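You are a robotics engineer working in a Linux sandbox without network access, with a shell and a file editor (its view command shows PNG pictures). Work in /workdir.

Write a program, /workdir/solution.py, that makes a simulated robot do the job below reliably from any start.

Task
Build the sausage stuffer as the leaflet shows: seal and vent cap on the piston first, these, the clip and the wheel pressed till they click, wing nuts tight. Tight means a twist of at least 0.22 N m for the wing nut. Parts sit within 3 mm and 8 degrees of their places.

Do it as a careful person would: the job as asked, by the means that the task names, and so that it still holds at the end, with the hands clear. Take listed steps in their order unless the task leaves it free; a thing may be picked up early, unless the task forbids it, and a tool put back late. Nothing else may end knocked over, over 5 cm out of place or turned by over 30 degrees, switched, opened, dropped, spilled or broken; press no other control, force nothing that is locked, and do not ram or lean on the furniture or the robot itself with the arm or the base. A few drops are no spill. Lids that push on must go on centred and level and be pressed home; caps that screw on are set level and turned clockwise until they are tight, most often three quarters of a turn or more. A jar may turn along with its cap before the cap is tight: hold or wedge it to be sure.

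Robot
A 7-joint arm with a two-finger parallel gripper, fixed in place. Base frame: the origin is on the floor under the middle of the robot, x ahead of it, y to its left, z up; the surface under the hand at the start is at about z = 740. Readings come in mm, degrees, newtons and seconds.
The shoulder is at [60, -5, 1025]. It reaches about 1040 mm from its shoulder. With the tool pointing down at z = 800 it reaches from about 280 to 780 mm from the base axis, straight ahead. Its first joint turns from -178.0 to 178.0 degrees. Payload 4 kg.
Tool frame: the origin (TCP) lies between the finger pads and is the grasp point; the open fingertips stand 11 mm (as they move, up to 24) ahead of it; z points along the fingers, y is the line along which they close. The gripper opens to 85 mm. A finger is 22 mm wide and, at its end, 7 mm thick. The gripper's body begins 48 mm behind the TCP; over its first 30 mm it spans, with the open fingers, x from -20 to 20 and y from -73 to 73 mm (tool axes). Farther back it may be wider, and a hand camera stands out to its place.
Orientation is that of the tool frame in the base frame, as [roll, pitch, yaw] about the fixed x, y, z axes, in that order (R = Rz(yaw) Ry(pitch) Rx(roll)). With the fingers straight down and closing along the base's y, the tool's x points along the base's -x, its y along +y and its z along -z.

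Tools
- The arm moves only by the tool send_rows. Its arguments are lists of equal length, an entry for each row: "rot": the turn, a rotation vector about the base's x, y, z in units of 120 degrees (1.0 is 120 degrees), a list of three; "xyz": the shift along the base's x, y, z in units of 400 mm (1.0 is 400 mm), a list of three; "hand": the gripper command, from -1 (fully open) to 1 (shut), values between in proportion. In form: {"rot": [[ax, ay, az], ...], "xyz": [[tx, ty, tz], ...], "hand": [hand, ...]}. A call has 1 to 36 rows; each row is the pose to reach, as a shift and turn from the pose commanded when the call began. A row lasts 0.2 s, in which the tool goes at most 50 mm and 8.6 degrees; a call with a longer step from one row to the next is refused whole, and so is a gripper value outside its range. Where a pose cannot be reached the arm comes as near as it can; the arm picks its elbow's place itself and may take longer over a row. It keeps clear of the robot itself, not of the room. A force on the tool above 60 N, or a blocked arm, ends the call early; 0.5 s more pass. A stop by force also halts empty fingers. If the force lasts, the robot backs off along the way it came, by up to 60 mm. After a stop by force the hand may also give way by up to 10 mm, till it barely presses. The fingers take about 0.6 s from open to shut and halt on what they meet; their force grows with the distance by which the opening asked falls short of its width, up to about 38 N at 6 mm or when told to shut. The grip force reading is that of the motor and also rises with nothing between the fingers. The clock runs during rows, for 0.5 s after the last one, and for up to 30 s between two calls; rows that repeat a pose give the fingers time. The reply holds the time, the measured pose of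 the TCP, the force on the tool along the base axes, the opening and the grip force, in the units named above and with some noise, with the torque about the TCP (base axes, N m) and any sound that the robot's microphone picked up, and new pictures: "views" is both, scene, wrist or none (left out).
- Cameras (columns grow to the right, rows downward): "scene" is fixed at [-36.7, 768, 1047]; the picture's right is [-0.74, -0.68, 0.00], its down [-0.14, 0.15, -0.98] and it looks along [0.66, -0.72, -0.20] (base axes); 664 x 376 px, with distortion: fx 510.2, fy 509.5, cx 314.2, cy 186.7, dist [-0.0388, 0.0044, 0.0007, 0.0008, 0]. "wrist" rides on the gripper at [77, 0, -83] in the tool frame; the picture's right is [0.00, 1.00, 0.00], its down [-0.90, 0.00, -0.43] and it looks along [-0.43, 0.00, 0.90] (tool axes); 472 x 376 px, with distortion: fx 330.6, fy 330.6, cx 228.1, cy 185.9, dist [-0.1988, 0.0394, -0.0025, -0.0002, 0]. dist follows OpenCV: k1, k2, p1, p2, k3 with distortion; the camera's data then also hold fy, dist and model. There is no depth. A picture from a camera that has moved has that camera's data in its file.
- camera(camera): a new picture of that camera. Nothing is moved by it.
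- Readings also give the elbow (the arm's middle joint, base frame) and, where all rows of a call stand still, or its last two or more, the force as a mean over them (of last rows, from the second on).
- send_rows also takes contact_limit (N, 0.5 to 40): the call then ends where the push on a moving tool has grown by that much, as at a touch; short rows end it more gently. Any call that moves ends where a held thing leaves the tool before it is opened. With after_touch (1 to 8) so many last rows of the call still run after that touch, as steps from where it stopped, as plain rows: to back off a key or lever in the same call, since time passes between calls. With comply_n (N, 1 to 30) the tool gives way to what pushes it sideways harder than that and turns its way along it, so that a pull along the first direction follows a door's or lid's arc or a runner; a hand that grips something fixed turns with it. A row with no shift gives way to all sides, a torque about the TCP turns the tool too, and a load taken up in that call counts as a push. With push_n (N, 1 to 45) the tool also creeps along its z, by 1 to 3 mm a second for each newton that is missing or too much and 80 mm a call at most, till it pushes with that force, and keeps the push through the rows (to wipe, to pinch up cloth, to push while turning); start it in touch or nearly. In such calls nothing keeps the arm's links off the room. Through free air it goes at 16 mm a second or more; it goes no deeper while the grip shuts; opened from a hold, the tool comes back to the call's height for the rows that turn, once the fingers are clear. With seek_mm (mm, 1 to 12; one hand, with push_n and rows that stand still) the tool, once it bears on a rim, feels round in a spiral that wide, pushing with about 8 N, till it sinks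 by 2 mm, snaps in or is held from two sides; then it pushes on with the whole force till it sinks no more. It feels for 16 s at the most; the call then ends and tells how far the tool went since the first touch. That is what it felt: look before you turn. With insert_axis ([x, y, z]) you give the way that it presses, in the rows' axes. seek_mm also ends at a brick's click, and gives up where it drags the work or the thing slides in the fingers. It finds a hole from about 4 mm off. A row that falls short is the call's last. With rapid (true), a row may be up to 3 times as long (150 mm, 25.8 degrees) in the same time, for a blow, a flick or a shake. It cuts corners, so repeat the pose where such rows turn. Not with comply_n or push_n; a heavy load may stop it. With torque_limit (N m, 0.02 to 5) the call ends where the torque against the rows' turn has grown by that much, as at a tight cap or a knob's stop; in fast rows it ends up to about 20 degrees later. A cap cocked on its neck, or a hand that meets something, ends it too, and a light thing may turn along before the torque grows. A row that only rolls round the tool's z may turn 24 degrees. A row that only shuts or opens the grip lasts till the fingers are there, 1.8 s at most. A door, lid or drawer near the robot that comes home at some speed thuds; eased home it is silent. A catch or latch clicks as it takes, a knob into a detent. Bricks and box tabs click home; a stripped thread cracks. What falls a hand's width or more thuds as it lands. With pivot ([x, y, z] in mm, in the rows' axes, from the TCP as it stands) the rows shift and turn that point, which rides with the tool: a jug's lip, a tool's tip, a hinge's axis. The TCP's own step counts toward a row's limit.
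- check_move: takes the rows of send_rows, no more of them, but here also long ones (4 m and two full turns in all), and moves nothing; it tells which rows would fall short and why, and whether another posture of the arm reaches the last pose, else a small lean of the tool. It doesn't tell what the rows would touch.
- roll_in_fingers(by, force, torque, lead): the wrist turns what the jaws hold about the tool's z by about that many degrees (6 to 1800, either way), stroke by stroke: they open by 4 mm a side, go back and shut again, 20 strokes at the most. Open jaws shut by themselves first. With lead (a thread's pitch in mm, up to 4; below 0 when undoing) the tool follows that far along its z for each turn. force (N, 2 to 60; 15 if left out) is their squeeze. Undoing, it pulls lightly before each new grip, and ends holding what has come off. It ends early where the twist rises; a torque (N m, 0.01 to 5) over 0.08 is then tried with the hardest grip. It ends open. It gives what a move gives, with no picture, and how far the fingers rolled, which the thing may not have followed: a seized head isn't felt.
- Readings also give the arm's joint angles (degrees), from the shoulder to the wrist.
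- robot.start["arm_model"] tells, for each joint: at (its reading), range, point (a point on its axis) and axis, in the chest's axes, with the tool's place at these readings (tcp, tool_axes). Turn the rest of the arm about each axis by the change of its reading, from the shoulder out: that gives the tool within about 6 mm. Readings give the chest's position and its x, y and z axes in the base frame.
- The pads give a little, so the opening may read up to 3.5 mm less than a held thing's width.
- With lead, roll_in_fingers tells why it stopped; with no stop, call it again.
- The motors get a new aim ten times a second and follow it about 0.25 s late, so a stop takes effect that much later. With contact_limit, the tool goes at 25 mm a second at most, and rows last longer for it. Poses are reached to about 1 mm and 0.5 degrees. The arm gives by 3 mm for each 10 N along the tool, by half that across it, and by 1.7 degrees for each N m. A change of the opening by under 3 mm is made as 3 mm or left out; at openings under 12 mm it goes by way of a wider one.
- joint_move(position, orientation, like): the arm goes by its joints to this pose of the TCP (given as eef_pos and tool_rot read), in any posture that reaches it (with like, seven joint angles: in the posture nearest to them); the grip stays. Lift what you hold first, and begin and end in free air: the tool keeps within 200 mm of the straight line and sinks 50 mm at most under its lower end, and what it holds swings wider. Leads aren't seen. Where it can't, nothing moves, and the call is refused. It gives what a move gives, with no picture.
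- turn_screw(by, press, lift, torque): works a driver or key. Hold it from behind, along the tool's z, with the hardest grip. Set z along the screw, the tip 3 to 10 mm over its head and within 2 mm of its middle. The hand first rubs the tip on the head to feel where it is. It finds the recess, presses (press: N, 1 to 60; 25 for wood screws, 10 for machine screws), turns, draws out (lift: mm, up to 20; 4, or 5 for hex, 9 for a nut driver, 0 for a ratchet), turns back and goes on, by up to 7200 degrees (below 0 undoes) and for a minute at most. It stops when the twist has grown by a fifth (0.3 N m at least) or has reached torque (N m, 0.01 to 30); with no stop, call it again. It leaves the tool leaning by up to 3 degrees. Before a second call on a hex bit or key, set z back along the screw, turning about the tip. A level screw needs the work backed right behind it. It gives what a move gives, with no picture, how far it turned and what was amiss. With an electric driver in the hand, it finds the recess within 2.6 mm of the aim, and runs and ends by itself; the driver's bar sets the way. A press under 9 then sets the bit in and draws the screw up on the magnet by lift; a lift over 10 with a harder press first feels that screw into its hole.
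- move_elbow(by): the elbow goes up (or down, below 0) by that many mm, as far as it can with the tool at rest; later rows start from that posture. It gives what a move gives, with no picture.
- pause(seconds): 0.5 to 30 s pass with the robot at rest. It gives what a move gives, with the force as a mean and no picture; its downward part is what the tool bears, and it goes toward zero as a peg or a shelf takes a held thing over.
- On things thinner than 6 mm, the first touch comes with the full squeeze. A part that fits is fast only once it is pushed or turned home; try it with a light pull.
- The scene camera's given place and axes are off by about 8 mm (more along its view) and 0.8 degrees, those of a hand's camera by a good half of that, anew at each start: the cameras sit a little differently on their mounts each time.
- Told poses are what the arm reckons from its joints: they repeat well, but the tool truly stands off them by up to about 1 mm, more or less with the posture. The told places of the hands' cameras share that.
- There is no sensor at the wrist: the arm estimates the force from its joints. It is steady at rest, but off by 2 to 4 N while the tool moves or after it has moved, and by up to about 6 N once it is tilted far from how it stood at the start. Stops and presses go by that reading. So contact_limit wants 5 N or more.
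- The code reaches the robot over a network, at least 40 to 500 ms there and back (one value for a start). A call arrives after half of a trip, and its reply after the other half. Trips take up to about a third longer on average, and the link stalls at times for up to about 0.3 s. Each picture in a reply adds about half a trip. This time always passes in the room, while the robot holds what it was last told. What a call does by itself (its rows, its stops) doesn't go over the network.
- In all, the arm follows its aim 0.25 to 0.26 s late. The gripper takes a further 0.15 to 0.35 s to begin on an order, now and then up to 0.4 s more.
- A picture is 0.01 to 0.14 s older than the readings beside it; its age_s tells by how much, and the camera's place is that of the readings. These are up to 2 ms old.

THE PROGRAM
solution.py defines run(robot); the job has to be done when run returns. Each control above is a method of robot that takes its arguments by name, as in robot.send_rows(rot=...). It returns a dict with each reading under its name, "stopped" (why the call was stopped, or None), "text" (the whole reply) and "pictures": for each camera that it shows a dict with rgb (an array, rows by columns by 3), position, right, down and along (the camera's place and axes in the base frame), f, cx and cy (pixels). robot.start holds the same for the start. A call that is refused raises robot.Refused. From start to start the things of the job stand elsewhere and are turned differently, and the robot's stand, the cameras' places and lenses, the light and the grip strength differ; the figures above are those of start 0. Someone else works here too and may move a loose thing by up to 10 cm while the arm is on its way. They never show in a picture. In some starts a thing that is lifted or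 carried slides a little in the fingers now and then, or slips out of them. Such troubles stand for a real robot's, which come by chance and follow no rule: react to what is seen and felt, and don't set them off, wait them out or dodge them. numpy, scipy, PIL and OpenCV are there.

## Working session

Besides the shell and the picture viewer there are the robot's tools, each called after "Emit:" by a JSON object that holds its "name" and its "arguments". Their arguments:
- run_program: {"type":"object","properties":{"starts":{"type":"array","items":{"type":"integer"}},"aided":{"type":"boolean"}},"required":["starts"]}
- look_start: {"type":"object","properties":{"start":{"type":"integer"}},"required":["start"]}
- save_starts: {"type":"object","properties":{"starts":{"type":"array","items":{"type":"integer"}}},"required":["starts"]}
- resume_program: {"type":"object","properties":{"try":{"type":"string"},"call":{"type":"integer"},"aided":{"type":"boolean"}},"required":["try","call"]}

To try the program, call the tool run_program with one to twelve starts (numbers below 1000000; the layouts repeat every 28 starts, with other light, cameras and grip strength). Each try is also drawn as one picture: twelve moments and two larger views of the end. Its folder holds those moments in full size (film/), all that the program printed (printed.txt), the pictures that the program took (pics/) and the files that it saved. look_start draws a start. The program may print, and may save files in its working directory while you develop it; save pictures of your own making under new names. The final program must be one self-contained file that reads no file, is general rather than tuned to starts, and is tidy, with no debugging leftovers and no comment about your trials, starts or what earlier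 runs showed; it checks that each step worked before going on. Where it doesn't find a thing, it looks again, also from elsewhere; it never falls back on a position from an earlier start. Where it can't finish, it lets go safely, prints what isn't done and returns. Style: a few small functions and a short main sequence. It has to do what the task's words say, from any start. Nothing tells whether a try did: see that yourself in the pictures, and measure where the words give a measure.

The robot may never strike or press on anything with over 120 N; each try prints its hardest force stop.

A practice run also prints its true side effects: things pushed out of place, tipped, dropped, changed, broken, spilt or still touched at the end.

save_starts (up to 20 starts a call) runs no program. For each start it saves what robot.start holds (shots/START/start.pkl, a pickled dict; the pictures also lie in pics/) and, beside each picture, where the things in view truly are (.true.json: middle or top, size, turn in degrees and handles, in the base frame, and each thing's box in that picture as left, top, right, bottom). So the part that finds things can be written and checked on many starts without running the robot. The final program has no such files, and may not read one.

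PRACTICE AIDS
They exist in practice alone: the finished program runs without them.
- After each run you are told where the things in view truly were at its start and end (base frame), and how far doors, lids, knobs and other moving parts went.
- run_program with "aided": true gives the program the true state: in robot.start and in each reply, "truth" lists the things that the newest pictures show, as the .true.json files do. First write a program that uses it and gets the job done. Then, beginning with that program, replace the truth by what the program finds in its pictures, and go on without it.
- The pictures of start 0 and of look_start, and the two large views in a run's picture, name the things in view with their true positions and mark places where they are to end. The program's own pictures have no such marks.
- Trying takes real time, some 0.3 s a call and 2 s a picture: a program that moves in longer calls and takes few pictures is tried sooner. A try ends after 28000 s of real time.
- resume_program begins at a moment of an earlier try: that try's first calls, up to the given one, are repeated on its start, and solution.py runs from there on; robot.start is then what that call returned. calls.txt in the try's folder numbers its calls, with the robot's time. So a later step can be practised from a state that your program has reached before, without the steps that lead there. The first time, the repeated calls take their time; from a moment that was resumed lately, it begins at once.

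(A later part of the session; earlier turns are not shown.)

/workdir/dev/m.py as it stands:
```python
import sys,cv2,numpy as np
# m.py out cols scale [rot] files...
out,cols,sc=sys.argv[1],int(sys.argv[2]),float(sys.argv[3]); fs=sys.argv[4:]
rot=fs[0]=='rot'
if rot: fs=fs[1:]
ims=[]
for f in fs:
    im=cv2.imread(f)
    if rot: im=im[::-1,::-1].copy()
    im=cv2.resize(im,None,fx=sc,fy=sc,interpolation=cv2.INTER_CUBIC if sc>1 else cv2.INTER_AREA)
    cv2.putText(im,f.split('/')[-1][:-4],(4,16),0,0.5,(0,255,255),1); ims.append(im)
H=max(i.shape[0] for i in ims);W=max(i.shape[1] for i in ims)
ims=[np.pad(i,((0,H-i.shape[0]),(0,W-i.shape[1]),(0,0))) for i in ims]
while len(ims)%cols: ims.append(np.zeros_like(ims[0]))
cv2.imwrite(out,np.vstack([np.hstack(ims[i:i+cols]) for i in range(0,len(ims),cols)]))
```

```bash
cd /workdir; grep -n -B14 -m1 "no room to look" runs/027_start14/log.txt | cut -c1-200; grep -n -B8 -m1 "no room to look" runs/027_start16/log.txt | cut -c1-200; echo; sed -n '/===== fit the vent cap/,$p' runs/027_start12/log.txt | cut -c1-190 | head -90
```

```text
102- 203    397  release
103- 206    402  find stand
104- 211    410   locate stand 0.87+0.38 0.87+0.67 0.57+0.28 0.57+0.26 0.56+0.29 0.56+0.30 [566.7 387.5 740.0 | 0.0 0.0 -70.4] est-true (-0.1 1.4 1.6) yaw -70/-70 tilt 0
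105- 211    410  take stand grip(44)
106- 215    418   align stand d (-0.4 -1.3 0.0 0.0 0.0 -0.1) m 0.67 [566.3 386.2 740.0 | 0.0 0.0 -70.5] est-true (-0.5 0.1 1.6) yaw -70/-70 tilt 0
107- 221    429  release
108- 224    435  find stand
109- 229    442   locate stand 0.87+0.40 0.87+0.64 0.56+0.28 0.56+0.28 0.56+0.31 0.56+0.29 [559.9 382.8 740.0 | 0.0 0.0 -70.6] est-true (0.1 0.7 1.6) yaw -71/-70 tilt 0
110- 229    442 ===== fit the barrel cpu 41
111- 229    442 mount barrel 0
112- 229    442  fit barrel
113- 229    442   fetch barrel
114- 229    442    find barrel
115- 233    450     locate barrel 0.75+0.62 0.75+0.57 0.75+0.55 0.75+0.54 0.75+0.51 0.75+0.44 0.75+0.44 0.75+0.47 0.75+0.56 0.75+0.54 0.75+0.55 0.75+0.53 0.53+0.45 0.53+0.42 0.39 [591.5 659.1 740.0 | 
116: 234    454     TROUBLE there is no room to look
126- 265    511  find stand
127- 270    520   locate stand 0.86+0.37 0.86+0.63 0.57+0.23 0.57+0.27 0.54+0.29 0.54+0.26 [622.4 289.0 740.0 | 0.0 0.0 -88.4] est-true (-0.9 0.8 1.6) yaw -88/-88 tilt 0
128- 270    520 ===== fit the barrel cpu 50
129- 270    520 mount barrel 0
130- 270    520  fit barrel
131- 270    520   fetch barrel
132- 270    520    find barrel
133- 274    527     locate barrel 0.74+0.62 0.74+0.58 0.74+0.60 0.74+0.55 0.74+0.54 0.74+0.44 0.74+0.53 0.74+0.46 0.74+0.34 0.74+0.46 0.74+0.54 0.74+0.59 0.50+0.38 0.40 [726.4 540.5 740.0 | 0.0 0.0 -3
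134: 275    531     TROUBLE there is no room to look

 111    201 ===== fit the vent cap cpu 33
 111    201 mount vent cap 0
 111    201  fit vent cap
 111    201   fetch vent cap
 111    201    find piston
 117    210     locate piston 0.71+0.70 0.39 0.26 [703.4 114.2 740.0 | 0.0 0.0 6.3] est-true (-0.6 0.2 0.0) yaw 6/-131 tilt 0
 129    232     align piston d (0.0 -0.2 0.0 0.0 0.0 0.5) m 0.71 [703.4 114.0 740.0 | 0.0 0.0 6.7] est-true (-0.6 0.0 0.0) yaw 7/-131 tilt 0
 129    232     align piston d (0.0 0.0 0.0 0.0 0.0 0.5) m 0.72 [703.4 114.0 740.0 | 0.0 0.0 -130.8] est-true (-0.6 0.0 0.0) yaw -131/-131 tilt 0
 129    232    find vent cap
 135    247     locate vent cap 0.74+0.74 0.74+0.60 0.74+0.32 0.74+0.52 0.74+0.30 0.74+0.56 0.74+0.60 0.74+0.46 0.74+0.34 0.74+0.47 0.74+0.31 0.74+0.73 0.12 0.12 [417.0 11.9 746.3 | -127.9 -
 144    268     align vent cap d (-0.0 -0.2 0.0 -0.0 -0.0 -0.6) m 0.65 [417.0 11.7 746.3 | -128.5 -90.0 0.0] est-true (0.0 0.0 0.3) yaw -129/-128 tilt 88
 144    268     hollow 1.84 [417.0 11.7 746.3 | -128.5 -90.0 0.0]
 144    268     hollow 0.40 [427.0 24.3 746.3 | 51.5 -90.0 0.0]
 144    268    shelve piston 
 144    268     pick piston grip(12)
 144    268      take piston grip(12)
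 151    282       align piston d (0.0 -0.2 0.0 0.0 0.0 -0.0) m 0.74 [703.4 113.9 740.0 | 0.0 0.0 -130.8] est-true (-0.6 -0.1 0.0) yaw -131/-131 tilt 0
 156    290     set_down [678.0 108.0 740.0 | 0.0 0.0 165.0]
 159    298      lower 17
 160    301       . [675.3 109.8 890.0 | -179.9 -15.4 -30.0] F (-1.6 0.5 2.5) Tz -0.04 gap 11.9   
 161    302      release
 163    305    find piston
 168    313     locate piston 0.72+0.66 0.42+0.26 0.35 [678.0 108.2 740.0 | 0.0 0.0 -6.4] est-true (0.0 0.2 0.0) yaw -6/165 tilt 0
 180    333     align piston d (-0.1 -0.0 0.0 0.0 0.0 7.8) m 0.72 [677.9 108.1 740.0 | 0.0 0.0 1.4] est-true (-0.1 0.1 0.0) yaw 1/165 tilt 0
 180    333     align piston d (-0.0 0.0 0.0 0.0 0.0 0.4) m 0.73 [677.9 108.1 740.0 | 0.0 0.0 163.8] est-true (-0.1 0.1 0.0) yaw 164/165 tilt 0
 180    333    find vent cap
 186    348     locate vent cap 0.73+0.74 0.73+0.71 0.73+0.32 0.73+0.49 0.73+0.27 0.73+0.46 0.73+0.58 0.73+0.52 0.73+0.35 0.73+0.41 0.73+0.31 0.73+0.71 0.12 0.12 [417.2 11.9 746.3 | -128.6 -
 197    372     align vent cap d (-0.1 -0.0 0.0 -0.0 -0.0 -1.1) m 0.69 [417.1 11.9 746.3 | -129.7 -90.0 0.0] est-true (0.2 0.1 0.3) yaw -130/-128 tilt 88
 197    372     hollow 2.07 [417.1 11.9 746.3 | -129.7 -90.0 0.0]
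 197    372     hollow 0.41 [427.4 24.2 746.3 | 50.3 -90.0 0.0]
 197    372    pick vent cap grip(13)
 197    372     take vent cap grip(13)
 206    392      align vent cap d (0.3 0.5 0.0 0.0 0.0 0.3) m 0.60 [417.5 12.5 746.3 | -129.4 -90.0 0.0] est-true (0.5 0.6 0.3) yaw -129/-128 tilt 88
 209    397   insert vent cap [19.4 0.0 20.0 | 0.0 0.0 0.0]
 217    412    align vent cap d (-0.1 0.1 -0.3 -0.2 -0.8 0.0) m 0.46 [659.5 114.1 784.3 | 0.1 0.8 163.8] est-true (-0.6 0.2 0.3) yaw 164/162 tilt 2
 217    412    SIGHT vent cap px 1.0 old est-true (-0.4 0.1 0.6) yaw 164/162 tilt 2 fit est-true (-0.6 0.2 0.3) yaw 164/162 tilt 2
 217    412    align piston d (-0.2 0.1 0.0 0.0 0.0 0.1) m 0.72 [677.7 108.2 740.0 | 0.0 0.0 163.9] est-true (-0.3 0.2 0.0) yaw 164/165 tilt 0
 219    414    align vent cap d (11.5 -3.4 5.1 -1.6 -5.3 -0.0) m 0.35 [670.4 110.2 777.9 | -0.4 5.6 163.7] est-true (9.6 -2.7 16.9) yaw 164/156 tilt 0
 219    414    TROUBLE the vent cap has shifted in the fingers
 219    414 recover
 219    414  set_down [417.5 12.5 746.3 | -129.4 -90.0 0.0]
 220    414   . [639.1 118.6 802.8 | -179.5 -47.9 -16.6] F (-2.5 1.3 0.6) Tz -0.05 gap 5.0  stopped in row 1: the held thing left the tool; th 
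 220    414   TROUBLE it slipped out of the fingers
 220    414 recover
 221    416 mount vent cap 2
 221    416  find piston
 226    426   locate piston 0.69+0.67 0.41+0.23 0.35 [678.3 108.1 740.0 | 0.0 0.0 -0.3] est-true (0.3 0.1 0.0) yaw -0/165 tilt 0
 238    447   align piston d (-0.2 0.1 0.0 0.0 0.0 2.0) m 0.71 [678.1 108.2 740.0 | 0.0 0.0 1.6] est-true (0.1 0.2 0.0) yaw 2/165 tilt 0
 238    447   align piston d (-0.0 -0.0 0.0 0.0 0.0 -0.0) m 0.72 [678.1 108.2 740.0 | 0.0 0.0 166.6] est-true (0.1 0.2 0.0) yaw 167/165 tilt 0
 238    447  fit vent cap
 238    447   fetch vent cap
 238    447    find piston
 243    457     locate piston 0.70+0.69 0.41+0.25 0.35 [678.2 108.5 740.0 | 0.0 0.0 -0.5] est-true (0.2 0.5 0.0) yaw -0/165 tilt 0
 255    478     align piston d (-0.2 -0.4 0.0 0.0 0.0 -0.7) m 0.70 [678.0 108.1 740.0 | 0.0 0.0 -1.2] est-true (0.0 0.1 0.0) yaw -1/165 tilt 0
 255    478     align piston d (0.0 -0.0 0.0 0.0 0.0 -0.4) m 0.70 [678.1 108.1 740.0 | 0.0 0.0 166.4] est-true (0.1 0.1 0.0) yaw 166/165 tilt 0
 255    478    find vent cap
 260    488     locate vent cap 0.12 0.12 0.12 NOT FOUND
 264    492     locate vent cap 0.12 0.12 0.12 NOT FOUND
 264    492     sweep -0.7109
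 291    520     locate barrel 0.63+0.76 0.63+0.72 0.63+0.71 0.63+0.70 0.63+0.69 0.63+0.69 0.63+0.68 0.63+0.69 0.63+0.68 0.63+0.69 0.63+0.67 0.63+0.69 0.41+0.55 0.39 [688.6 499.1 740.0 | 0.0 
 291    520     locate piston 0.77+0.68 0.39 0.36 [677.9 108.1 740.0 | 0.0 0.0 -5.3] 
 291    520     locate crosshead 0.73+0.82 0.73+0.83 0.56+0.44 0.56+0.44 0.53+0.47 0.53+0.51 [508.6 95.7 740.0 | 0.0 0.0 -165.2] 
 291    520     locate wheel 0.88+0.71 0.42+0.26 0.32 [613.4 2.0 740.0 | 0.0 0.0 -3.2] 
 291    520     locate nozzle 0.72+0.77 0.72+0.35 0.56+0.45 0.49+0.34 [535.8 440.9 755.7 | 8.0 0.0 -54.8] 
 291    520     locate clip 0.89+0.71 0.89+0.71 0.43+0.38 0.42+0.26 [431.5 465.5 740.0 | 0.0 0.0 -42.7] 
 291    520     locate vent cap 0.14 0.14 0.14 NOT FOUND
 291    520     locate wing nut0 0.74+0.71 0.74+0.72 0.71+0.73 0.71+0.59 0.71+0.76 0.71+0.60 0.49+0.28 [485.6 482.0 740.0 | 0.0 0.0 -140.1] 
 291    520     locate wing nut1 0.74+0.71 0.74+0.72 0.49+0.28 0.47+0.41 [419.6 200.5 740.0 | 0.0 0.0 -94.5] 
 291    520     TROUBLE the vent cap is nowhere to be seen
 291    520 recover
 291    520 mount vent cap 3
 291    520  find piston
 294    539   locate piston 0.73+0.68 0.41+0.24 0.35 [678.5 108.0 740.0 | 0.0 0.0 -1.0] est-true (0.5 0.0 0.0) yaw -1/165 tilt 0
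 306    560   align piston d (-0.3 -0.0 0.0 0.0 0.0 -0.4) m 0.71 [678.2 108.0 740.0 | 0.0 0.0 -1.5] est-true (0.2 0.0 0.0) yaw -1/165 tilt 0
 306    560   align piston d (-0.0 -0.0 0.0 0.0 0.0 -0.4) m 0.71 [678.2 108.0 740.0 | 0.0 0.0 166.2] est-true (0.2 0.0 0.0) yaw 166/165 tilt 0
 306    560  fit vent cap
 306    560   fetch vent cap
 306    560    find piston
 311    570     locate piston 0.70+0.67 0.42+0.22 0.35 [678.0 108.1 740.0 | 0.0 0.0 -0.6] est-true (0.0 0.1 0.0) yaw -1/165 tilt 0
 323    590     align piston d (-0.0 -0.1 0.0 0.0 0.0 0.0) m 0.71 [678.0 108.0 740.0 | 0.0 0.0 -0.6] est-true (-0.0 0.0 0.0) yaw -1/165 tilt 0
 323    590     align piston d (-0.0 0.0 0.0 0.0 0.0 -0.1) m 0.71 [678.0 108.0 740.0 | 0.0 0.0 164.3] est-true (-0.0 0.0 0.0) yaw 164/165 tilt 0
 323    590    find vent cap
 323    590     sweep -3.051
 354    630     locate barrel 0.62+0.71 0.62+0.66 0.62+0.68 0.62+0.64 0.62+0.63 0.62+0.64 0.62+0.64 0.62+0.66 0.62+0.65 0.62+0.65 0.62+0.66 0.62+0.68 0.43+0.60 0.42+0.34 [688.9 499.2 740.0 |
 354    630     locate piston 0.78+0.70 0.39 0.37 [678.0 108.3 740.0 | 0.0 0.0 7.8] 
 354    630     locate crosshead 0.74+0.80 0.74+0.81 0.56+0.41 0.56+0.40 0.54+0.47 0.54+0.47 [508.6 95.9 740.0 | 0.0 0.0 -165.4] 
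 354    630     locate wheel 0.89+0.69 0.41+0.27 0.29 [613.4 2.0 740.0 | 0.0 0.0 -0.3] 
 354    630     locate nozzle 0.70+0.76 0.70+0.37 0.46+0.37 0.44+0.31 [535.9 441.0 755.7 | 8.0 0.0 -55.0] 
 354    630     locate clip 0.86+0.66 0.86+0.66 0.44+0.21 0.43+0.38 [431.9 464.9 740.0 | 0.0 0.0 -43.3] 
 354    630     locate vent cap 0.14 0.14 0.14 NOT FOUND
```

```bash
cd /workdir; grep -l "left the tool" runs/*/log.txt runs/*/printed.txt runs/*/calls.txt 2>/dev/null; echo; sed -n '/===== fit the seal/,$p' runs/027_start5/log.txt | cut -c1-190 | head -70
```

```text
runs/022_start4/log.txt
runs/023_start0/log.txt
runs/023_start1/log.txt
runs/023_start11/log.txt
runs/025_start0/log.txt
runs/025_start1/log.txt
runs/025_start11/log.txt
runs/025_start13/log.txt
runs/025_start2/log.txt
runs/027_start10/log.txt
runs/027_start12/log.txt
runs/027_start13/log.txt
runs/027_start14/log.txt
runs/027_start15/log.txt
runs/027_start16/log.txt
runs/027_start2/log.txt
runs/027_start3/log.txt
runs/027_start5/log.txt
runs/027_start6/log.txt
runs/027_start7/log.txt
runs/012_start2/printed.txt
runs/013_start2/printed.txt
runs/014_start2/printed.txt
runs/014_start30/printed.txt

  50    106 ===== fit the seal cpu 33
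  50    106 mount seal 0
  50    106  fit seal
  50    106   fetch seal
  50    106    find piston
  54    115     locate piston 0.72+0.81 0.24 0.23 [569.0 48.9 740.0 | 0.0 0.0 3.6] est-true (0.0 -0.1 0.0) yaw 4/44 tilt 0
  66    137     align piston d (0.1 0.1 0.0 0.0 0.0 8.6) m 0.67 [569.2 49.0 740.0 | 0.0 0.0 12.2] est-true (0.2 -0.0 0.0) yaw 12/44 tilt 0
  66    137     align piston d (-0.0 -0.0 0.0 0.0 0.0 -0.6) m 0.68 [569.2 49.0 740.0 | 0.0 0.0 44.6] est-true (0.2 -0.0 0.0) yaw 45/44 tilt 0
  66    137    find seal
  72    151     locate seal 0.84+0.73 0.18 0.18 [530.9 452.6 740.0 | 0.0 0.0 0.4] est-true (-0.1 -0.4 -0.2) yaw 0/34 tilt 0
  72    151    pick seal grip(5)
  72    151     take seal grip(5)
  77    159      align seal d (0.2 -0.2 0.0 0.0 0.0 -0.0) m 0.75 [531.1 452.4 740.0 | 0.0 0.0 0.3] est-true (0.1 -0.6 -0.2) yaw 0/34 tilt 0
  82    167   insert seal [0.0 0.0 9.0 | 0.0 0.0 -60.0]
  88    175    align seal d (-0.4 -0.5 -0.8 0.8 -2.1 0.0) m 0.70 [569.2 48.5 917.5 | 1.5 -1.9 -15.3] est-true (-0.0 -0.6 -0.8) yaw -15/19 tilt 0
  88    175    SIGHT seal px 2.2 old est-true (0.6 0.0 -0.0) yaw -15/19 tilt 0 fit est-true (-0.0 -0.6 -0.8) yaw -15/19 tilt 0
  88    175    align piston d (-0.8 -1.1 0.0 0.0 0.0 0.0) m 0.32 [568.4 47.8 740.0 | 0.0 0.0 44.6] est-true (-0.6 -1.2 0.0) yaw 45/44 tilt 0
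  88    175    TROUBLE the piston is not where it was
  88    175 recover
  88    175  set_down [531.1 452.4 740.0 | 0.0 0.0 0.3]
  92    183   lower 17
  93    185    . [548.1 422.4 767.1 | 179.9 -49.9 45.3] F (2.5 0.5 4.6) Tz 0.24 gap 5.5   
  94    186   release
  97    191 mount seal 1
  97    191  find piston
 101    197   locate piston 0.71+0.81 0.25 0.23 [569.0 49.0 740.0 | 0.0 0.0 7.8] est-true (-0.0 -0.0 0.0) yaw 8/44 tilt 0
 113    219   align piston d (0.0 0.0 0.0 0.0 0.0 3.3) m 0.64 [569.0 49.0 740.0 | 0.0 0.0 11.1] est-true (0.0 0.0 0.0) yaw 11/44 tilt 0
 113    219   align piston d (0.0 0.0 0.0 0.0 0.0 -0.5) m 0.64 [569.0 49.1 740.0 | 0.0 0.0 43.6] est-true (0.0 0.1 0.0) yaw 44/44 tilt 0
 113    219  fit seal
 113    219   fetch seal
 113    219    find piston
 119    233     locate piston 0.70+0.81 0.25 0.24 [569.1 48.9 740.0 | 0.0 0.0 0.5] est-true (0.1 -0.1 0.0) yaw 1/44 tilt 0
 131    255     align piston d (0.1 0.1 0.0 0.0 0.0 -6.1) m 0.66 [569.1 49.0 740.0 | 0.0 0.0 -5.5] est-true (0.1 -0.0 0.0) yaw -6/44 tilt 0
 131    255     align piston d (0.0 0.0 0.0 0.0 0.0 -0.7) m 0.67 [569.1 49.0 740.0 | 0.0 0.0 44.8] est-true (0.1 -0.0 0.0) yaw 45/44 tilt 0
 131    255    find seal
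 137    268     locate seal 0.81+0.70 0.18 0.17 [531.9 451.8 740.0 | 0.0 0.0 -0.7] est-true (-0.1 -0.2 -0.2) yaw -1/35 tilt 0
 137    268    pick seal grip(5)
 137    268     take seal grip(5)
 142    276      align seal d (-0.1 -0.5 0.0 0.0 0.0 1.1) m 0.75 [531.8 451.3 740.0 | 0.0 0.0 0.4] est-true (-0.2 -0.7 -0.2) yaw 0/35 tilt 0
 145    282   insert seal [0.0 0.0 9.0 | 0.0 0.0 -45.0]
 146    283    . [500.9 467.2 896.4 | 179.6 -50.1 45.8] F (2.2 2.0 -0.3) Tz 0.02 gap 0.0  stopped in row 4: the held thing left the tool; th 
 146    283    TROUBLE it slipped out of the fingers
 146    283 recover
 147    284 mount seal 2
 147    284  find piston
 151    290   locate piston 0.71+0.82 0.25 0.23 [569.3 48.9 740.0 | 0.0 0.0 3.2] est-true (0.3 -0.1 0.0) yaw 3/44 tilt 0
 163    312   align piston d (-0.0 0.1 0.0 0.0 0.0 8.6) m 0.69 [569.2 49.0 740.0 | 0.0 0.0 11.8] est-true (0.2 -0.0 0.0) yaw 12/44 tilt 0
 163    312   align piston d (-0.0 -0.0 0.0 0.0 0.0 -0.1) m 0.69 [569.2 49.0 740.0 | 0.0 0.0 44.7] est-true (0.2 -0.0 0.0) yaw 45/44 tilt 0
 163    312  confirm seal [0.0 0.0 9.0 | 0.0 0.0 -45.0]
 164    312   align seal d (-0.1 0.4 -9.0 0.0 0.3 -0.3) m 0.46 [569.1 49.3 748.5 | 0.0 0.3 -0.7] est-true (45.1 -415.7 8.2) yaw -1/37 tilt 0
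 164    312   -> 1
 164    312  tamp seal
 169    322   align piston d (0.0 -0.0 0.0 0.0 0.0 0.0) m 0.60 [569.2 49.0 740.0 | 0.0 0.0 44.7] est-true (0.2 -0.0 0.0) yaw 45/44 tilt 0
 172    325   lower 13
 173    327    . [562.8 42.5 774.1 | -179.8 -56.4 44.3] F (2.6 0.4 0.4) Tz 0.28 gap 61.2   
 173    327   bear 34 (2.4 3.1 1.0)
 174    328    . [562.7 41.8 770.4 | -179.8 -56.4 44.3] F (1.7 0.0 0.4) Tz 0.20 gap 61.2   
 175    330    . [562.7 41.4 768.1 | -179.8 -56.5 44.4] F (1.0 0.6 6.0) Tz 0.15 gap 61.2   
 176    331    . [563.1 41.3 767.9 | -179.6 -56.7 44.4] F (0.3 0.7 14.0) Tz 0.16 gap 62.1   
 177    333    . [564.8 41.5 765.9 | -179.1 -57.1 44.1] F (-0.1 0.4 20.2) Tz 0.45 gap 70.8   
 178    334    . [562.8 41.4 766.8 | -178.0 -57.4 43.4] F (-2.6 1.1 25.3) Tz 0.17 gap 63.9   
 179    335    . [562.7 41.2 766.6 | -177.9 -57.8 43.3] F (-2.3 1.3 32.3) Tz -0.15 gap 64.4   
 180    336    . [562.7 41.2 766.6 | -177.8 -57.9 43.2] F (-0.8 1.1 34.0) Tz 0.38 gap 64.4   
 182    338   TROUBLE it has not clicked
 182    338 recover
 184    342 mount seal 3
 184    342  find piston
 189    351   locate piston 0.73+0.62 0.25 0.22 [567.7 49.0 740.0 | 0.0 0.0 0.4] est-true (0.7 -1.0 0.0) yaw 0/45 tilt 0
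 201    373   align piston d (-0.1 0.6 0.0 0.0 0.0 -0.9) m 0.58 [567.6 49.6 740.0 | 0.0 0.0 -0.5] est-true (0.6 -0.4 0.0) yaw -0/45 tilt 0
 201    373   align piston d (-0.0 0.0 0.0 0.0 0.0 0.1) m 0.58 [567.6 49.6 740.0 | 0.0 0.0 44.7] est-true (0.6 -0.4 0.0) yaw 45/45 tilt 0
```

```bash
cd /workdir; grep -A60 '===== fit the nozzle' runs/027_start6/log.txt | cut -c1-200 | grep -v "^ *[0-9]* *[0-9]* *locate" | head -48; echo; for d in runs/027_* runs/025_*; do echo $d; grep -A3 -m1 "SIGHT nozzle" $d/log.txt | cut -c1-190 | grep -v lower; done
```

```text
 335    631 ===== fit the nozzle cpu 54
 335    631 mount nozzle 0
 335    631  fit nozzle
 335    631   fetch nozzle
 335    631    find nozzle
 339    637    pick nozzle grip(18)
 339    637     take nozzle grip(18)
 344    646      align nozzle d (-0.0 -0.1 0.0 0.0 -0.0 0.0) m 0.82 [476.4 484.0 755.7 | 8.0 0.0 -71.2] est-true (-0.6 0.2 -0.0) yaw -71/-71 tilt 8
 349    654   insert nozzle [0.0 -53.3 31.5 | 0.0 0.0 0.0]
 354    661    align nozzle d (0.3 0.4 0.9 0.2 -0.9 0.3) m 0.73 [539.5 329.0 818.8 | 0.3 0.6 -115.4] est-true (0.7 0.6 0.6) yaw -115/-115 tilt 0
 354    661    SIGHT nozzle px 1.0 old est-true (0.5 0.4 0.1) yaw -116/-115 tilt 0 fit est-true (0.7 0.6 0.6) yaw -115/-115 tilt 0
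 354    661    align stand d (0.2 -0.1 0.0 0.0 0.0 -0.1) m 0.53 [587.6 305.7 740.0 | 0.0 0.0 -115.4] est-true (0.2 1.7 1.6) yaw -115/-115 tilt 0
 357    665    lower 51
 358    668     . [509.8 342.6 823.3 | -179.8 -17.5 -25.6] F (-0.2 0.5 2.9) Tz 0.01 gap 18.1  stopped in row 9: the force on the tool changed by 
 358    668    bear 8 (1.1 1.4 0.1)
 359    669     . [509.4 343.2 821.8 | 180.0 -17.5 -25.5] F (0.1 0.4 4.5) Tz 0.07 gap 18.1   
 360    670     . [508.2 343.7 819.6 | 180.0 -17.4 -25.4] F (0.6 1.8 5.7) Tz -0.11 gap 18.1   
 361    671     . [508.3 343.7 818.2 | 180.0 -17.5 -25.4] F (-0.3 -0.9 6.0) Tz 0.06 gap 17.6   
 362    673     . [508.2 343.7 816.8 | 180.0 -17.5 -25.4] F (-0.2 -0.4 6.0) Tz 0.14 gap 17.6   
 363    674     . [507.8 343.4 815.4 | 180.0 -17.5 -25.4] F (1.4 1.0 4.3) Tz 0.06 gap 17.6   
 364    675     . [508.5 341.5 812.4 | 179.7 -17.5 -25.5] F (2.0 -0.1 3.5) Tz -0.05 gap 17.6   
 365    676     . [508.2 342.1 810.0 | 179.8 -17.4 -25.4] F (-0.1 0.2 4.0) Tz 0.01 gap 17.6   
 366    678     . [508.8 341.4 807.4 | 179.8 -17.4 -25.4] F (1.9 1.7 2.5) Tz -0.04 gap 17.6   
 367    679     . [508.9 340.9 804.0 | 179.8 -17.4 -25.4] F (0.0 0.1 5.2) Tz -0.02 gap 17.6   
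 368    680     . [509.0 340.9 804.0 | 179.8 -17.5 -25.5] F (-0.7 -0.4 8.2) Tz -0.04 gap 17.6   
 372    684    align nozzle d (4.7 -2.0 -1.2 0.6 1.6 0.5) m 0.26 [544.9 325.9 817.3 | -1.7 -0.3 -114.8] est-true (-1.9 1.2 13.3) yaw -115/-113 tilt 51
 372    684    TROUBLE the nozzle has shifted in the fingers
 372    684 recover
 372    684  set_down [476.4 484.0 755.7 | 8.0 0.0 -71.2]
 375    690   lower 17
 376    693    . [442.6 472.7 771.0 | -180.0 -25.2 18.9] F (2.8 0.0 1.1) Tz 0.08 gap 17.3  stopped in row 10: the force on the tool changed b 
 377    694   release
 380    698 mount nozzle 1
 380    698  find stand
 384    705  fit nozzle
 384    705   fetch nozzle
 384    705    find nozzle
 387    711    pick nozzle grip(18)
 387    711     take nozzle grip(18)
 392    720      align nozzle d (0.1 0.3 0.0 0.0 -0.0 0.1) m 0.83 [478.1 487.8 755.7 | 8.0 0.0 -69.7] est-true (-0.5 1.1 -0.0) yaw -70/-70 tilt 8
 396    727   insert nozzle [0.0 -53.3 31.5 | 0.0 0.0 0.0]
 401    735    align nozzle d (0.7 0.4 0.2 0.4 -1.1 0.4) m 0.67 [539.6 329.3 818.2 | 0.9 0.6 -115.8] est-true (-0.1 0.2 -0.4) yaw -116/-116 tilt 1
 401    735    SIGHT nozzle px 1.9 old est-true (-0.7 -0.1 -0.1) yaw -116/-116 tilt 1 fit est-true (-0.1 0.2 -0.4) yaw -116/-116 tilt 1
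 401    735    align stand d (1.2 -0.3 0.0 0.0 0.0 0.5) m 0.52 [587.8 305.7 740.0 | 0.0 0.0 -115.4] est-true (0.4 1.7 1.6) yaw -115/-115 tilt 0
 404    738    lower 51
 405    741     . [509.9 343.2 823.1 | -179.8 -16.7 -25.5] F (0.6 1.5 1.0) Tz -0.10 gap 17.6  stopped in row 10: the force on the tool changed b 
 405    741    bear 8 (0.6 -0.5 0.6)
 406    742     . [509.9 344.2 821.0 | 180.0 -16.8 -25.4] F (-0.1 0.4 2.1) Tz -0.03 gap 17.6   

runs/027_start10
 341    558    SIGHT nozzle px 1.5 old est-true (0.2 -0.3 -0.0) yaw -84/-85 tilt 0 fit est-true (0.2 -0.4 0.5) yaw -85/-85 tilt 0
 341    558    align stand d (-0.4 0.0 0.0 0.0 0.0 0.1) m 0.54 [642.4 242.7 740.0 | 0.0 0.0 -83.9] est-true (0.1 -0.3 1.6) yaw -84/-84 tilt 0
 345    563     . [558.5 233.5 823.4 | -179.8 -16.7 5.7] F (1.9 0.9 3.0) Tz -0.02 gap 18.0  stopped in row 9: the force on the tool changed by 
runs/027_start12
runs/027_start13
 451    911    SIGHT nozzle px 0.7 old est-true (0.4 -1.3 -0.1) yaw -84/-84 tilt 0 fit est-true (0.3 -1.4 -0.4) yaw -84/-84 tilt 0
 451    911    align stand d (-0.4 -0.5 0.0 0.0 0.0 0.2) m 0.65 [614.0 300.3 740.0 | 0.0 0.0 -83.9] est-true (-0.3 -1.7 1.6) yaw -84/-84 tilt 0
 455    921     . [529.3 291.7 790.4 | 180.0 -16.9 6.4] F (1.9 -1.1 3.7) Tz 0.21 gap 18.0  stopped in row 25: the force on the tool changed b 
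runs/027_start14
runs/027_start15
 365    696    SIGHT nozzle px 1.0 old est-true (-0.5 -0.1 -0.6) yaw -88/-88 tilt 0 fit est-true (-0.1 -0.3 -0.7) yaw -88/-88 tilt 0
 365    696    align stand d (0.1 -0.6 0.0 0.0 0.0 0.0) m 0.58 [566.8 362.1 740.0 | 0.0 0.0 -88.3] est-true (-0.5 -0.2 1.6) yaw -88/-88 tilt 0
 369    702     . [480.0 360.3 819.2 | -179.9 -17.1 2.0] F (1.2 1.4 0.6) Tz -0.02 gap 17.6  stopped in row 11: the force on the tool changed b 
runs/027_start16
runs/027_start2
 348    662    SIGHT nozzle px 1.7 old est-true (-0.4 0.1 -1.0) yaw -89/-88 tilt 0 fit est-true (-0.3 0.6 -1.0) yaw -89/-88 tilt 0
 348    662    align stand d (0.0 -0.2 0.0 0.0 0.0 0.1) m 0.62 [579.2 230.4 740.0 | 0.0 0.0 -89.1] est-true (-0.1 1.2 1.6) yaw -89/-89 tilt 0
 352    668     . [494.3 229.4 823.4 | 179.7 -17.4 0.9] F (-0.6 -0.2 -2.3) Tz -0.01 gap 18.0  stopped in row 10: the force on the tool changed b 
runs/027_start3
 295    509    SIGHT nozzle px 0.8 old est-true (-0.1 -0.4 -0.6) yaw -89/-89 tilt 0 fit est-true (-0.2 -0.5 -1.1) yaw -89/-89 tilt 0
 295    509    align stand d (-0.1 0.3 0.0 0.0 0.0 -0.2) m 0.60 [615.1 265.1 740.0 | 0.0 0.0 -89.3] est-true (-0.2 1.0 1.6) yaw -89/-89 tilt 0
 297    516     . [529.0 264.0 790.1 | -179.6 -17.3 0.5] F (-0.8 -0.6 4.3) Tz 0.12 gap 18.0  stopped in row 26: the force on the tool changed b 
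runs/027_start5
runs/027_start6
 354    661    SIGHT nozzle px 1.0 old est-true (0.5 0.4 0.1) yaw -116/-115 tilt 0 fit est-true (0.7 0.6 0.6) yaw -115/-115 tilt 0
 354    661    align stand d (0.2 -0.1 0.0 0.0 0.0 -0.1) m 0.53 [587.6 305.7 740.0 | 0.0 0.0 -115.4] est-true (0.2 1.7 1.6) yaw -115/-115 tilt 0
 358    668     . [509.8 342.6 823.3 | -179.8 -17.5 -25.6] F (-0.2 0.5 2.9) Tz 0.01 gap 18.1  stopped in row 9: the force on the tool changed by 
runs/027_start7
 366    651    SIGHT nozzle px 2.1 old est-true (1.1 0.2 -1.3) yaw -107/-107 tilt 0 fit est-true (1.4 0.7 -1.7) yaw -107/-107 tilt 0
 366    651    align stand d (0.7 0.2 0.0 0.0 0.0 0.2) m 0.59 [664.9 166.9 740.0 | 0.0 0.0 -106.2] est-true (1.9 0.5 1.6) yaw -106/-106 tilt 0
 368    659     . [582.0 191.1 788.1 | -179.8 -17.4 -15.9] F (0.7 -0.6 -0.2) Tz 0.05 gap 17.9  stopped in row 27: the force on the tool changed b 
runs/027_start8
 352    743    SIGHT nozzle px 1.2 old est-true (-0.4 0.1 -0.3) yaw -97/-97 tilt 1 fit est-true (-0.4 -0.0 -1.0) yaw -97/-97 tilt 1
 352    743    align stand d (0.0 0.6 0.0 0.0 0.0 -0.1) m 0.64 [570.7 348.0 740.0 | 0.0 0.0 -97.4] est-true (-0.5 1.1 1.6) yaw -97/-97 tilt 0
 356    753     . [486.0 359.2 789.1 | -179.7 -17.1 -7.4] F (-0.2 0.1 1.8) Tz 0.09 gap 18.1  stopped in row 26: the force on the tool changed b 
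runs/025_start0
runs/025_start1
runs/025_start11
runs/025_start13
runs/025_start2
runs/025_start4
```

```bash
cd /workdir; ls runs/027_start6/v035*; python3 dev/m.py tmp/a.png 2 1 runs/027_start6/v0354_nozzle.jpg runs/027_start6/v0354_stand.jpg
```

```text
runs/027_start6/v0354_nozzle.jpg
runs/027_start6/v0354_stand.jpg
```

View /workdir/tmp/a.png

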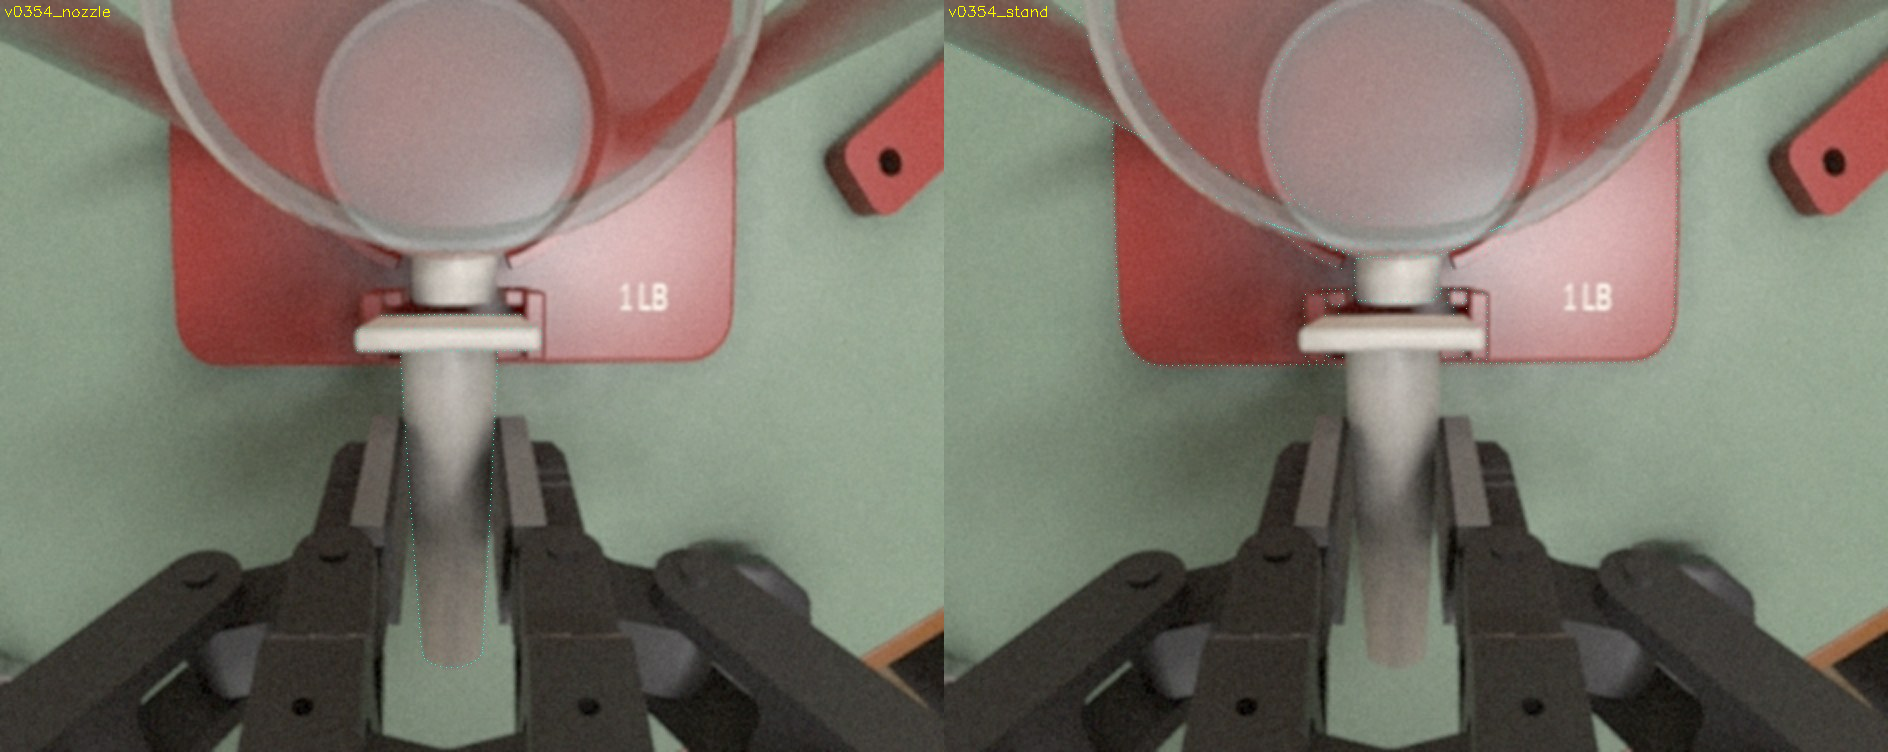

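```bash
cd /workdir; for d in runs/012_start2 runs/013_start2 runs/014_start2 runs/014_start30; do echo == $d; grep -n -B3 -A1 "left the tool" $d/printed.txt | cut -c1-220 | head -12; done; echo; grep -h "SIGHT" runs/02[2-7]*/log.txt | awk '{for(i=1;i<=NF;i++) if($i=="px" && $(i+1)>3) print}' | cut -c1-200; cat dev/sight.py; ls runs/027_start5 | grep -v "^v0\|^state"
```

```text
== runs/012_start2
5-at t 71.5 [439.7, 441.4, 766.8] [-179.9, -49.9, 23.5] F [-0.6, -0.5, -0.3] T [0.1, -0.13, 0.17] gap 25.9 gf 0.1  
6-   err [-0.3  0.7  0.   0.   0.1 -0.1]
7-gripped t 73.1 [439.7, 441.3, 766.8] [-179.9, -49.9, 23.5] F [-0.4, -0.6, -0.5] T [0.11, -0.16, 0.02] gap 6.0 gf 37.9  {'mean force': [-0.48, -0.49, -0.41]}
8:STOP t 74.2 [439.4, 440.9, 797.1] [-179.6, -50.2, 23.4] F [-0.1, 0.0, -1.4] T [0.14, -0.28, 0.07] gap 0.0 gf 32.3 stopped in row 2: the held thing left the tool; the commanded pose is now the measured one {'stopped in 
9-Traceback (most recent call last):
== runs/013_start2
9-inhand seal [-0.7 -0.2  0.4  0.5 -0.1  0.1] match 0.64
10-   true {'name': 'piston seal', 'centre': [461.0, 415.0, 775.0], 'yaw': 152.0, 'tilt': 0, 'foot_top_z': [770.0, 780.0]}
11-   est [461.5 415.8 768.4 | -0.3 -0.3 161.3]
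12:STOP t 77.2 [531.9, 347.8, 971.7] [179.0, -50.3, 13.5] F [4.6, -6.7, -1.5] T [0.42, -0.01, 0.48] gap 0.0 gf 32.1 the held thing left the tool; the commanded pose is now the measured one {'heard': 'thud, thud'}
13-TROUBLE the arm met something
== runs/014_start2
56-  e [ 2.3 -0.8 -0.5 -0.1 -1.8 -0.3] F [-8.3, 0.4, 28.7] 6.0 60.7 
57-  e [ 2.4 -0.8 -0.6 -0.1 -2.  -0.3] F [-7.8, 1.0, 29.9] 6.4 60.7 
58-  e [ 2.7 -0.8 -0.7 -0.2 -2.1 -0.3] F [-9.0, 1.2, 33.1] 6.6 61.2 
59:STOP t 161.9 [652.7, -59.0, 806.2] [-179.7, -53.6, -5.7] F [-0.2, 0.7, -1.5] T [-0.02, -0.48, -0.07] gap 59.3 gf 0.1 stopped in row 3: the held thing left the tool; the commanded pose is now the measured one {'stopped
60:TROUBLE stopped in row 3: the held thing left the tool; the commanded pose is now the measured one
61-   true {'name': 'piston seal', 'centre': [665.0, -60.0, 754.0], 'yaw': 104.0, 'tilt': 0, 'foot_top_z': [749.0, 759.0]}
== runs/014_start30
60-  e [ 3.1 -0.7 -2.  -1.5 -1.7 -0.3] F [-8.5, 3.0, 29.2] 11.4 61.2 
61-  e [ 3.4 -0.7 -2.1 -1.6 -1.8 -0.4] F [-8.8, 3.1, 30.9] 11.4 61.2 
62-  e [ 3.8 -0.9 -2.3 -1.7 -1.9 -0.3] F [-9.9, 3.5, 34.0] 12.2 61.5 
63:STOP t 148.1 [651.8, -58.5, 805.3] [-177.2, -53.9, -7.5] F [1.3, 3.0, 2.2] T [-0.03, 0.3, -0.24] gap 58.8 gf 0.1 stopped in row 3: the held thing left the tool; the commanded pose is now the measured one {'stopped in 
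64:TROUBLE stopped in row 3: the held thing left the tool; the commanded pose is now the measured one
65-   true {'name': 'piston seal', 'centre': [661.0, -65.0, 755.0], 'yaw': 108.0, 'tilt': 0, 'foot_top_z': [750.0, 760.0]}

  84    167    SIGHT seal px 3.5 old est-true (1.3 0.1 0.2) yaw -25/-31 tilt 0 fit est-true (-0.0 -0.5 0.1) yaw -25/-31 tilt 0
 828   1614    SIGHT wheel px 10.1 old est-true (0.4 0.2 7.0) yaw -59/-29 tilt 0 fit est-true (0.8 0.8 1.2) yaw -59/-29 tilt 0
  92    212    SIGHT seal px 3.1 old est-true (0.1 -0.8 -1.1) yaw -79/-166 tilt 2 fit est-true (-0.6 0.4 -0.7) yaw -80/-166 tilt 2
import sys,re,glob,collections,numpy as np
d=collections.defaultdict(list)
for f in sorted(glob.glob('/workdir/runs/%s*/log.txt'%sys.argv[1])):
    for l in open(f):
        m=re.search(r'(\d+) +\d+ +SIGHT (.*?)\d? px ([\d.]+) old est-true \((.*?)\) .*tilt (\d+) fit est-true \((.*?)\)',l)
        if m: d[m[2]].append((f.split('/')[3][4:],int(m[1]),float(m[3]),np.array(m[4].split(),float),np.array(m[6].split(),float),int(m[5])))
for k,v in d.items():
    ok=[e for e in v if e[2]<=2.5]
    print(k,len(v),'px med %.1f'%np.median([e[2] for e in v]),'| small: old rms',np.sqrt(np.mean([e[3]**2 for e in ok],0)).round(1) if ok else '','fit rms',np.sqrt(np.mean([e[4]**2 for e in ok],0)).round(1) if ok else '')
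    for e in v:
        if e[2]>2.5: print('    ',*e)
calls.txt
film
film.png
log.txt
meta.pkl
pics
printed.txt
solution.py
```

```bash
cd /workdir; python3 dev/m.py tmp/a.png 2 0.7 runs/027_start5/v0088_piston.jpg $(ls runs/027_start3/v*_piston.jpg | sed -n 5p); grep -h -A1 "SIGHT seal" runs/027*/log.txt | grep "align piston" | awk '{for(i=1;i<=NF;i++) if($i=="m") printf "%s ", $(i+1)}'; echo; sed -n '/===== fit the wing nut/,$p' runs/027_start10/log.txt | cut -c1-170 | grep -v "locate\|^ *[0-9]* *[0-9]* *turn" | sed -n 1,75p
```

```text
0.56 0.67 0.55 0.74 0.60 0.70 0.50 0.69 0.62 0.70 0.58 0.71 0.61 0.66 0.57 0.76 0.32 0.67 0.66 0.48 0.64 0.46 0.74 
 484    785 ===== fit the wing nut cpu 66
 484    785 mount wing nut0 0
 484    785  fit wing nut0
 484    785   fetch wing nut0
 484    785    find wing nut0
 490    796    pick wing nut0 grip(15)
 490    796     take wing nut0 grip(15)
 496    806      align wing nut0 d (-0.2 -0.1 0.0 0.0 0.0 -0.9) m 0.62 [567.2 404.6 740.0 | 0.0 0.0 -144.9] est-true (0.2 -0.4 -0.5) yaw -145/36 tilt 0
 499    811   insert wing nut0 [62.0 0.0 156.0 | 0.0 0.0 30.0]
 504    822    align wing nut0 d (0.0 1.0 1.4 0.9 -0.1 0.1) m 0.52 [648.9 182.5 923.1 | 0.5 0.3 -53.5] est-true (-0.1 0.5 0.6) yaw -53/127 tilt 1
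 504    822    SIGHT wing nut0 px 1.8 old est-true (-0.2 -0.4 -0.9) yaw -54/127 tilt 1 fit est-true (-0.1 0.5 0.6) yaw -53/127 tilt 1
 504    822    align stand d (0.4 0.1 0.0 0.0 0.0 -0.1) m 0.54 [642.6 243.3 740.0 | 0.0 0.0 -83.5] est-true (0.3 0.3 1.6) yaw -83/-84 tilt 0
 506    824    lower 31
 507    826     . [649.9 181.6 933.1 | -180.0 0.1 126.4] F (0.7 -0.1 2.0) Tz -0.08 gap 15.9  stopped in row 11: the force on the tool changed b 
 507    826    bear 4 (0.9 0.2 1.7)
 508    828     . [649.8 181.6 933.0 | 179.9 0.1 126.4] F (0.1 -0.1 4.5) Tz -0.07 gap 15.9   
 508    828    feel
 509    845     . [648.9 178.2 929.0 | -180.0 0.0 125.4] F (0.4 -1.1 9.4) Tz -0.19 gap 16.5   : [0.1, -3.2, -0.2] chest posi
 509    845   bear 4 (0.9 0.2 1.7)
 510    846    . [648.8 178.2 929.0 | 179.9 0.0 125.5] F (3.4 2.2 4.7) Tz -0.18 gap 16.5   
 510    846   bear 1 (0.9 0.2 1.7)
 511    847    . [648.8 178.2 929.0 | -180.0 -0.1 125.5] F (1.6 1.7 3.6) Tz -0.15 gap 16.5   
 511    847   release
 513    850  confirm wing nut0 [62.0 0.0 156.0 | 0.0 0.0 30.0]
 514    850   align wing nut0 d (-0.2 -0.7 5.4 -0.0 0.1 5.9) m 0.28 [649.4 181.0 901.4 | -0.0 0.0 -47.6] est-true (0.4 3.0 -2.1) yaw -48/126 tilt 0
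 519    860   align wing nut0 d (0.1 0.0 0.3 -0.0 0.0 1.2) m 0.43 [649.6 181.8 896.3 | -0.0 0.0 -52.3] est-true (0.6 3.8 -7.2) yaw -52/126 tilt 0
 519    860   -> 1
 519    860  tighten wing nut0
 524    872    . [649.5 181.8 922.9 | 179.9 0.0 126.5] F (-0.8 0.6 1.9) Tz -0.11 gap 46.5   
 527    880    . [650.7 176.6 922.4 | 179.9 -0.4 -53.8] F (1.5 -5.4 2.3) Tz 0.02 gap 16.8   
 529    886    . [649.5 181.5 922.3 | -179.8 -0.1 126.2] F (0.9 0.8 3.0) Tz -0.07 gap 45.6   
 534    897    . [651.3 176.0 921.9 | 179.8 -0.2 -54.4] F (3.0 -7.3 2.2) Tz -0.01 gap 16.8   
 536    903    . [650.1 181.6 922.6 | -179.8 0.1 126.2] F (0.9 2.1 0.6) Tz -0.10 gap 45.6   
 539    911    . [650.2 175.0 922.5 | 179.4 -0.3 -54.5] F (-0.8 -9.1 2.6) Tz -0.02 gap 16.8   
 541    917    . [649.8 182.2 923.0 | 179.9 0.0 126.2] F (1.2 0.3 2.0) Tz -0.11 gap 45.6   
 545    926    . [651.3 174.8 922.0 | 179.7 -0.7 -54.1] F (1.9 -9.0 1.2) Tz -0.15 gap 16.8   
 547    932    . [650.0 181.9 923.2 | -179.9 -0.2 126.4] F (0.5 -0.4 2.0) Tz -0.10 gap 45.6   
 550    940    . [651.2 173.4 922.1 | 179.4 -0.6 -54.4] F (1.3 -10.0 1.5) Tz -0.03 gap 16.8   
 552    946    . [649.7 182.6 923.1 | 179.9 0.1 126.4] F (1.7 1.1 -1.0) Tz -0.10 gap 45.6   
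 555    954    . [651.7 173.2 922.5 | 179.7 -0.5 -54.1] F (2.4 -9.1 1.2) Tz -0.05 gap 16.8   
 557    960    . [649.3 181.9 922.7 | 179.8 0.2 126.3] F (0.1 0.2 3.5) Tz -0.07 gap 45.6   
 562    971    . [651.5 172.7 923.5 | 178.9 -0.6 -54.3] F (-0.2 -10.6 5.4) Tz -0.17 gap 15.9   
 564    977    . [649.6 182.0 922.5 | 179.5 -0.1 126.1] F (-0.2 2.0 1.0) Tz -0.18 gap 45.9   
 567    986    . [652.2 170.4 923.7 | 179.6 -0.9 -54.3] F (0.0 -11.9 4.6) Tz -0.18 gap 15.6   
 569    992    . [650.1 181.7 923.9 | -179.9 0.1 126.2] F (1.0 -0.3 1.6) Tz -0.25 gap 45.6   
 572   1000    . [651.5 169.5 923.6 | 179.5 -1.0 -54.3] F (0.7 -13.2 3.9) Tz -0.08 gap 15.6   
 574   1007    . [649.2 181.4 922.5 | 179.8 -0.2 126.3] F (0.8 0.6 1.9) Tz -0.20 gap 45.6   
 579   1018    . [651.5 168.8 926.3 | 179.4 -0.8 -54.0] F (-1.7 -14.8 5.4) Tz 0.01 gap 15.3   
 581   1024    . [649.3 182.0 922.9 | 179.8 0.1 126.5] F (0.1 0.1 1.4) Tz 0.02 gap 46.5   
 584   1035    . [653.9 166.5 929.5 | 179.5 -1.2 -54.3] F (0.6 -18.0 11.2) Tz -0.17 gap 14.7   
 586   1041    . [648.3 181.0 923.1 | -179.7 0.0 126.4] F (-2.7 -1.2 1.1) Tz -0.04 gap 46.5   
 590   1046   TROUBLE the fingers missed it
 590   1046 recover
 593   1050 mount wing nut0 1
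 593   1050  find stand
 601   1061   sweep -3.898
 631   1097  confirm wing nut0 [62.0 0.0 156.0 | 0.0 0.0 30.0]
 632   1097   align wing nut0 d (0.0 0.1 0.4 -0.0 0.1 -0.6) m 0.54 [649.9 167.3 896.4 | -0.1 0.0 -57.3] est-true (0.9 -0.7 -1.2) yaw -57/-71 tilt 0
 632   1097   -> 1
 632   1097  tighten wing nut0
 637   1109    . [650.0 167.0 922.6 | 179.7 0.1 123.3] F (0.7 0.8 1.3) Tz -0.01 gap 46.5   
 642   1119    . [649.0 167.8 921.9 | -179.8 -0.2 -56.5] F (1.4 2.6 1.4) Tz 0.03 gap 15.6   
 644   1124    . [649.4 167.4 922.2 | -179.9 -0.2 123.4] F (-0.7 0.5 3.0) Tz 0.09 gap 46.8   
 649   1132    . [649.5 166.8 923.7 | -179.6 -0.2 62.3] F (2.2 0.1 1.5) Tz -0.08 gap 15.3  stopped in row 9: the torque grew by the amount as 
 651   1134    . [649.5 166.8 923.7 | -179.6 -0.2 62.4] F (2.0 -0.1 0.9) Tz -0.10 gap 46.5   
 655   1139   wring 0.38
 656   1140    . [649.7 167.5 922.8 | -179.6 -0.1 60.5] F (-1.0 -0.2 1.9) Tz 0.30 gap 15.6   
 657   1141    . [649.6 167.4 922.9 | -179.7 -0.2 58.4] F (1.1 0.3 0.8) Tz 0.43 gap 15.9   
 659   1144 ===== fit the wing nut cpu 72
 659   1144 mount wing nut1 0
 659   1144  fit wing nut1
 659   1144   fetch wing nut1
 659   1144    find wing nut1
 664   1152    shelve wing nut1 
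 664   1152     pick wing nut1 grip(36)
```

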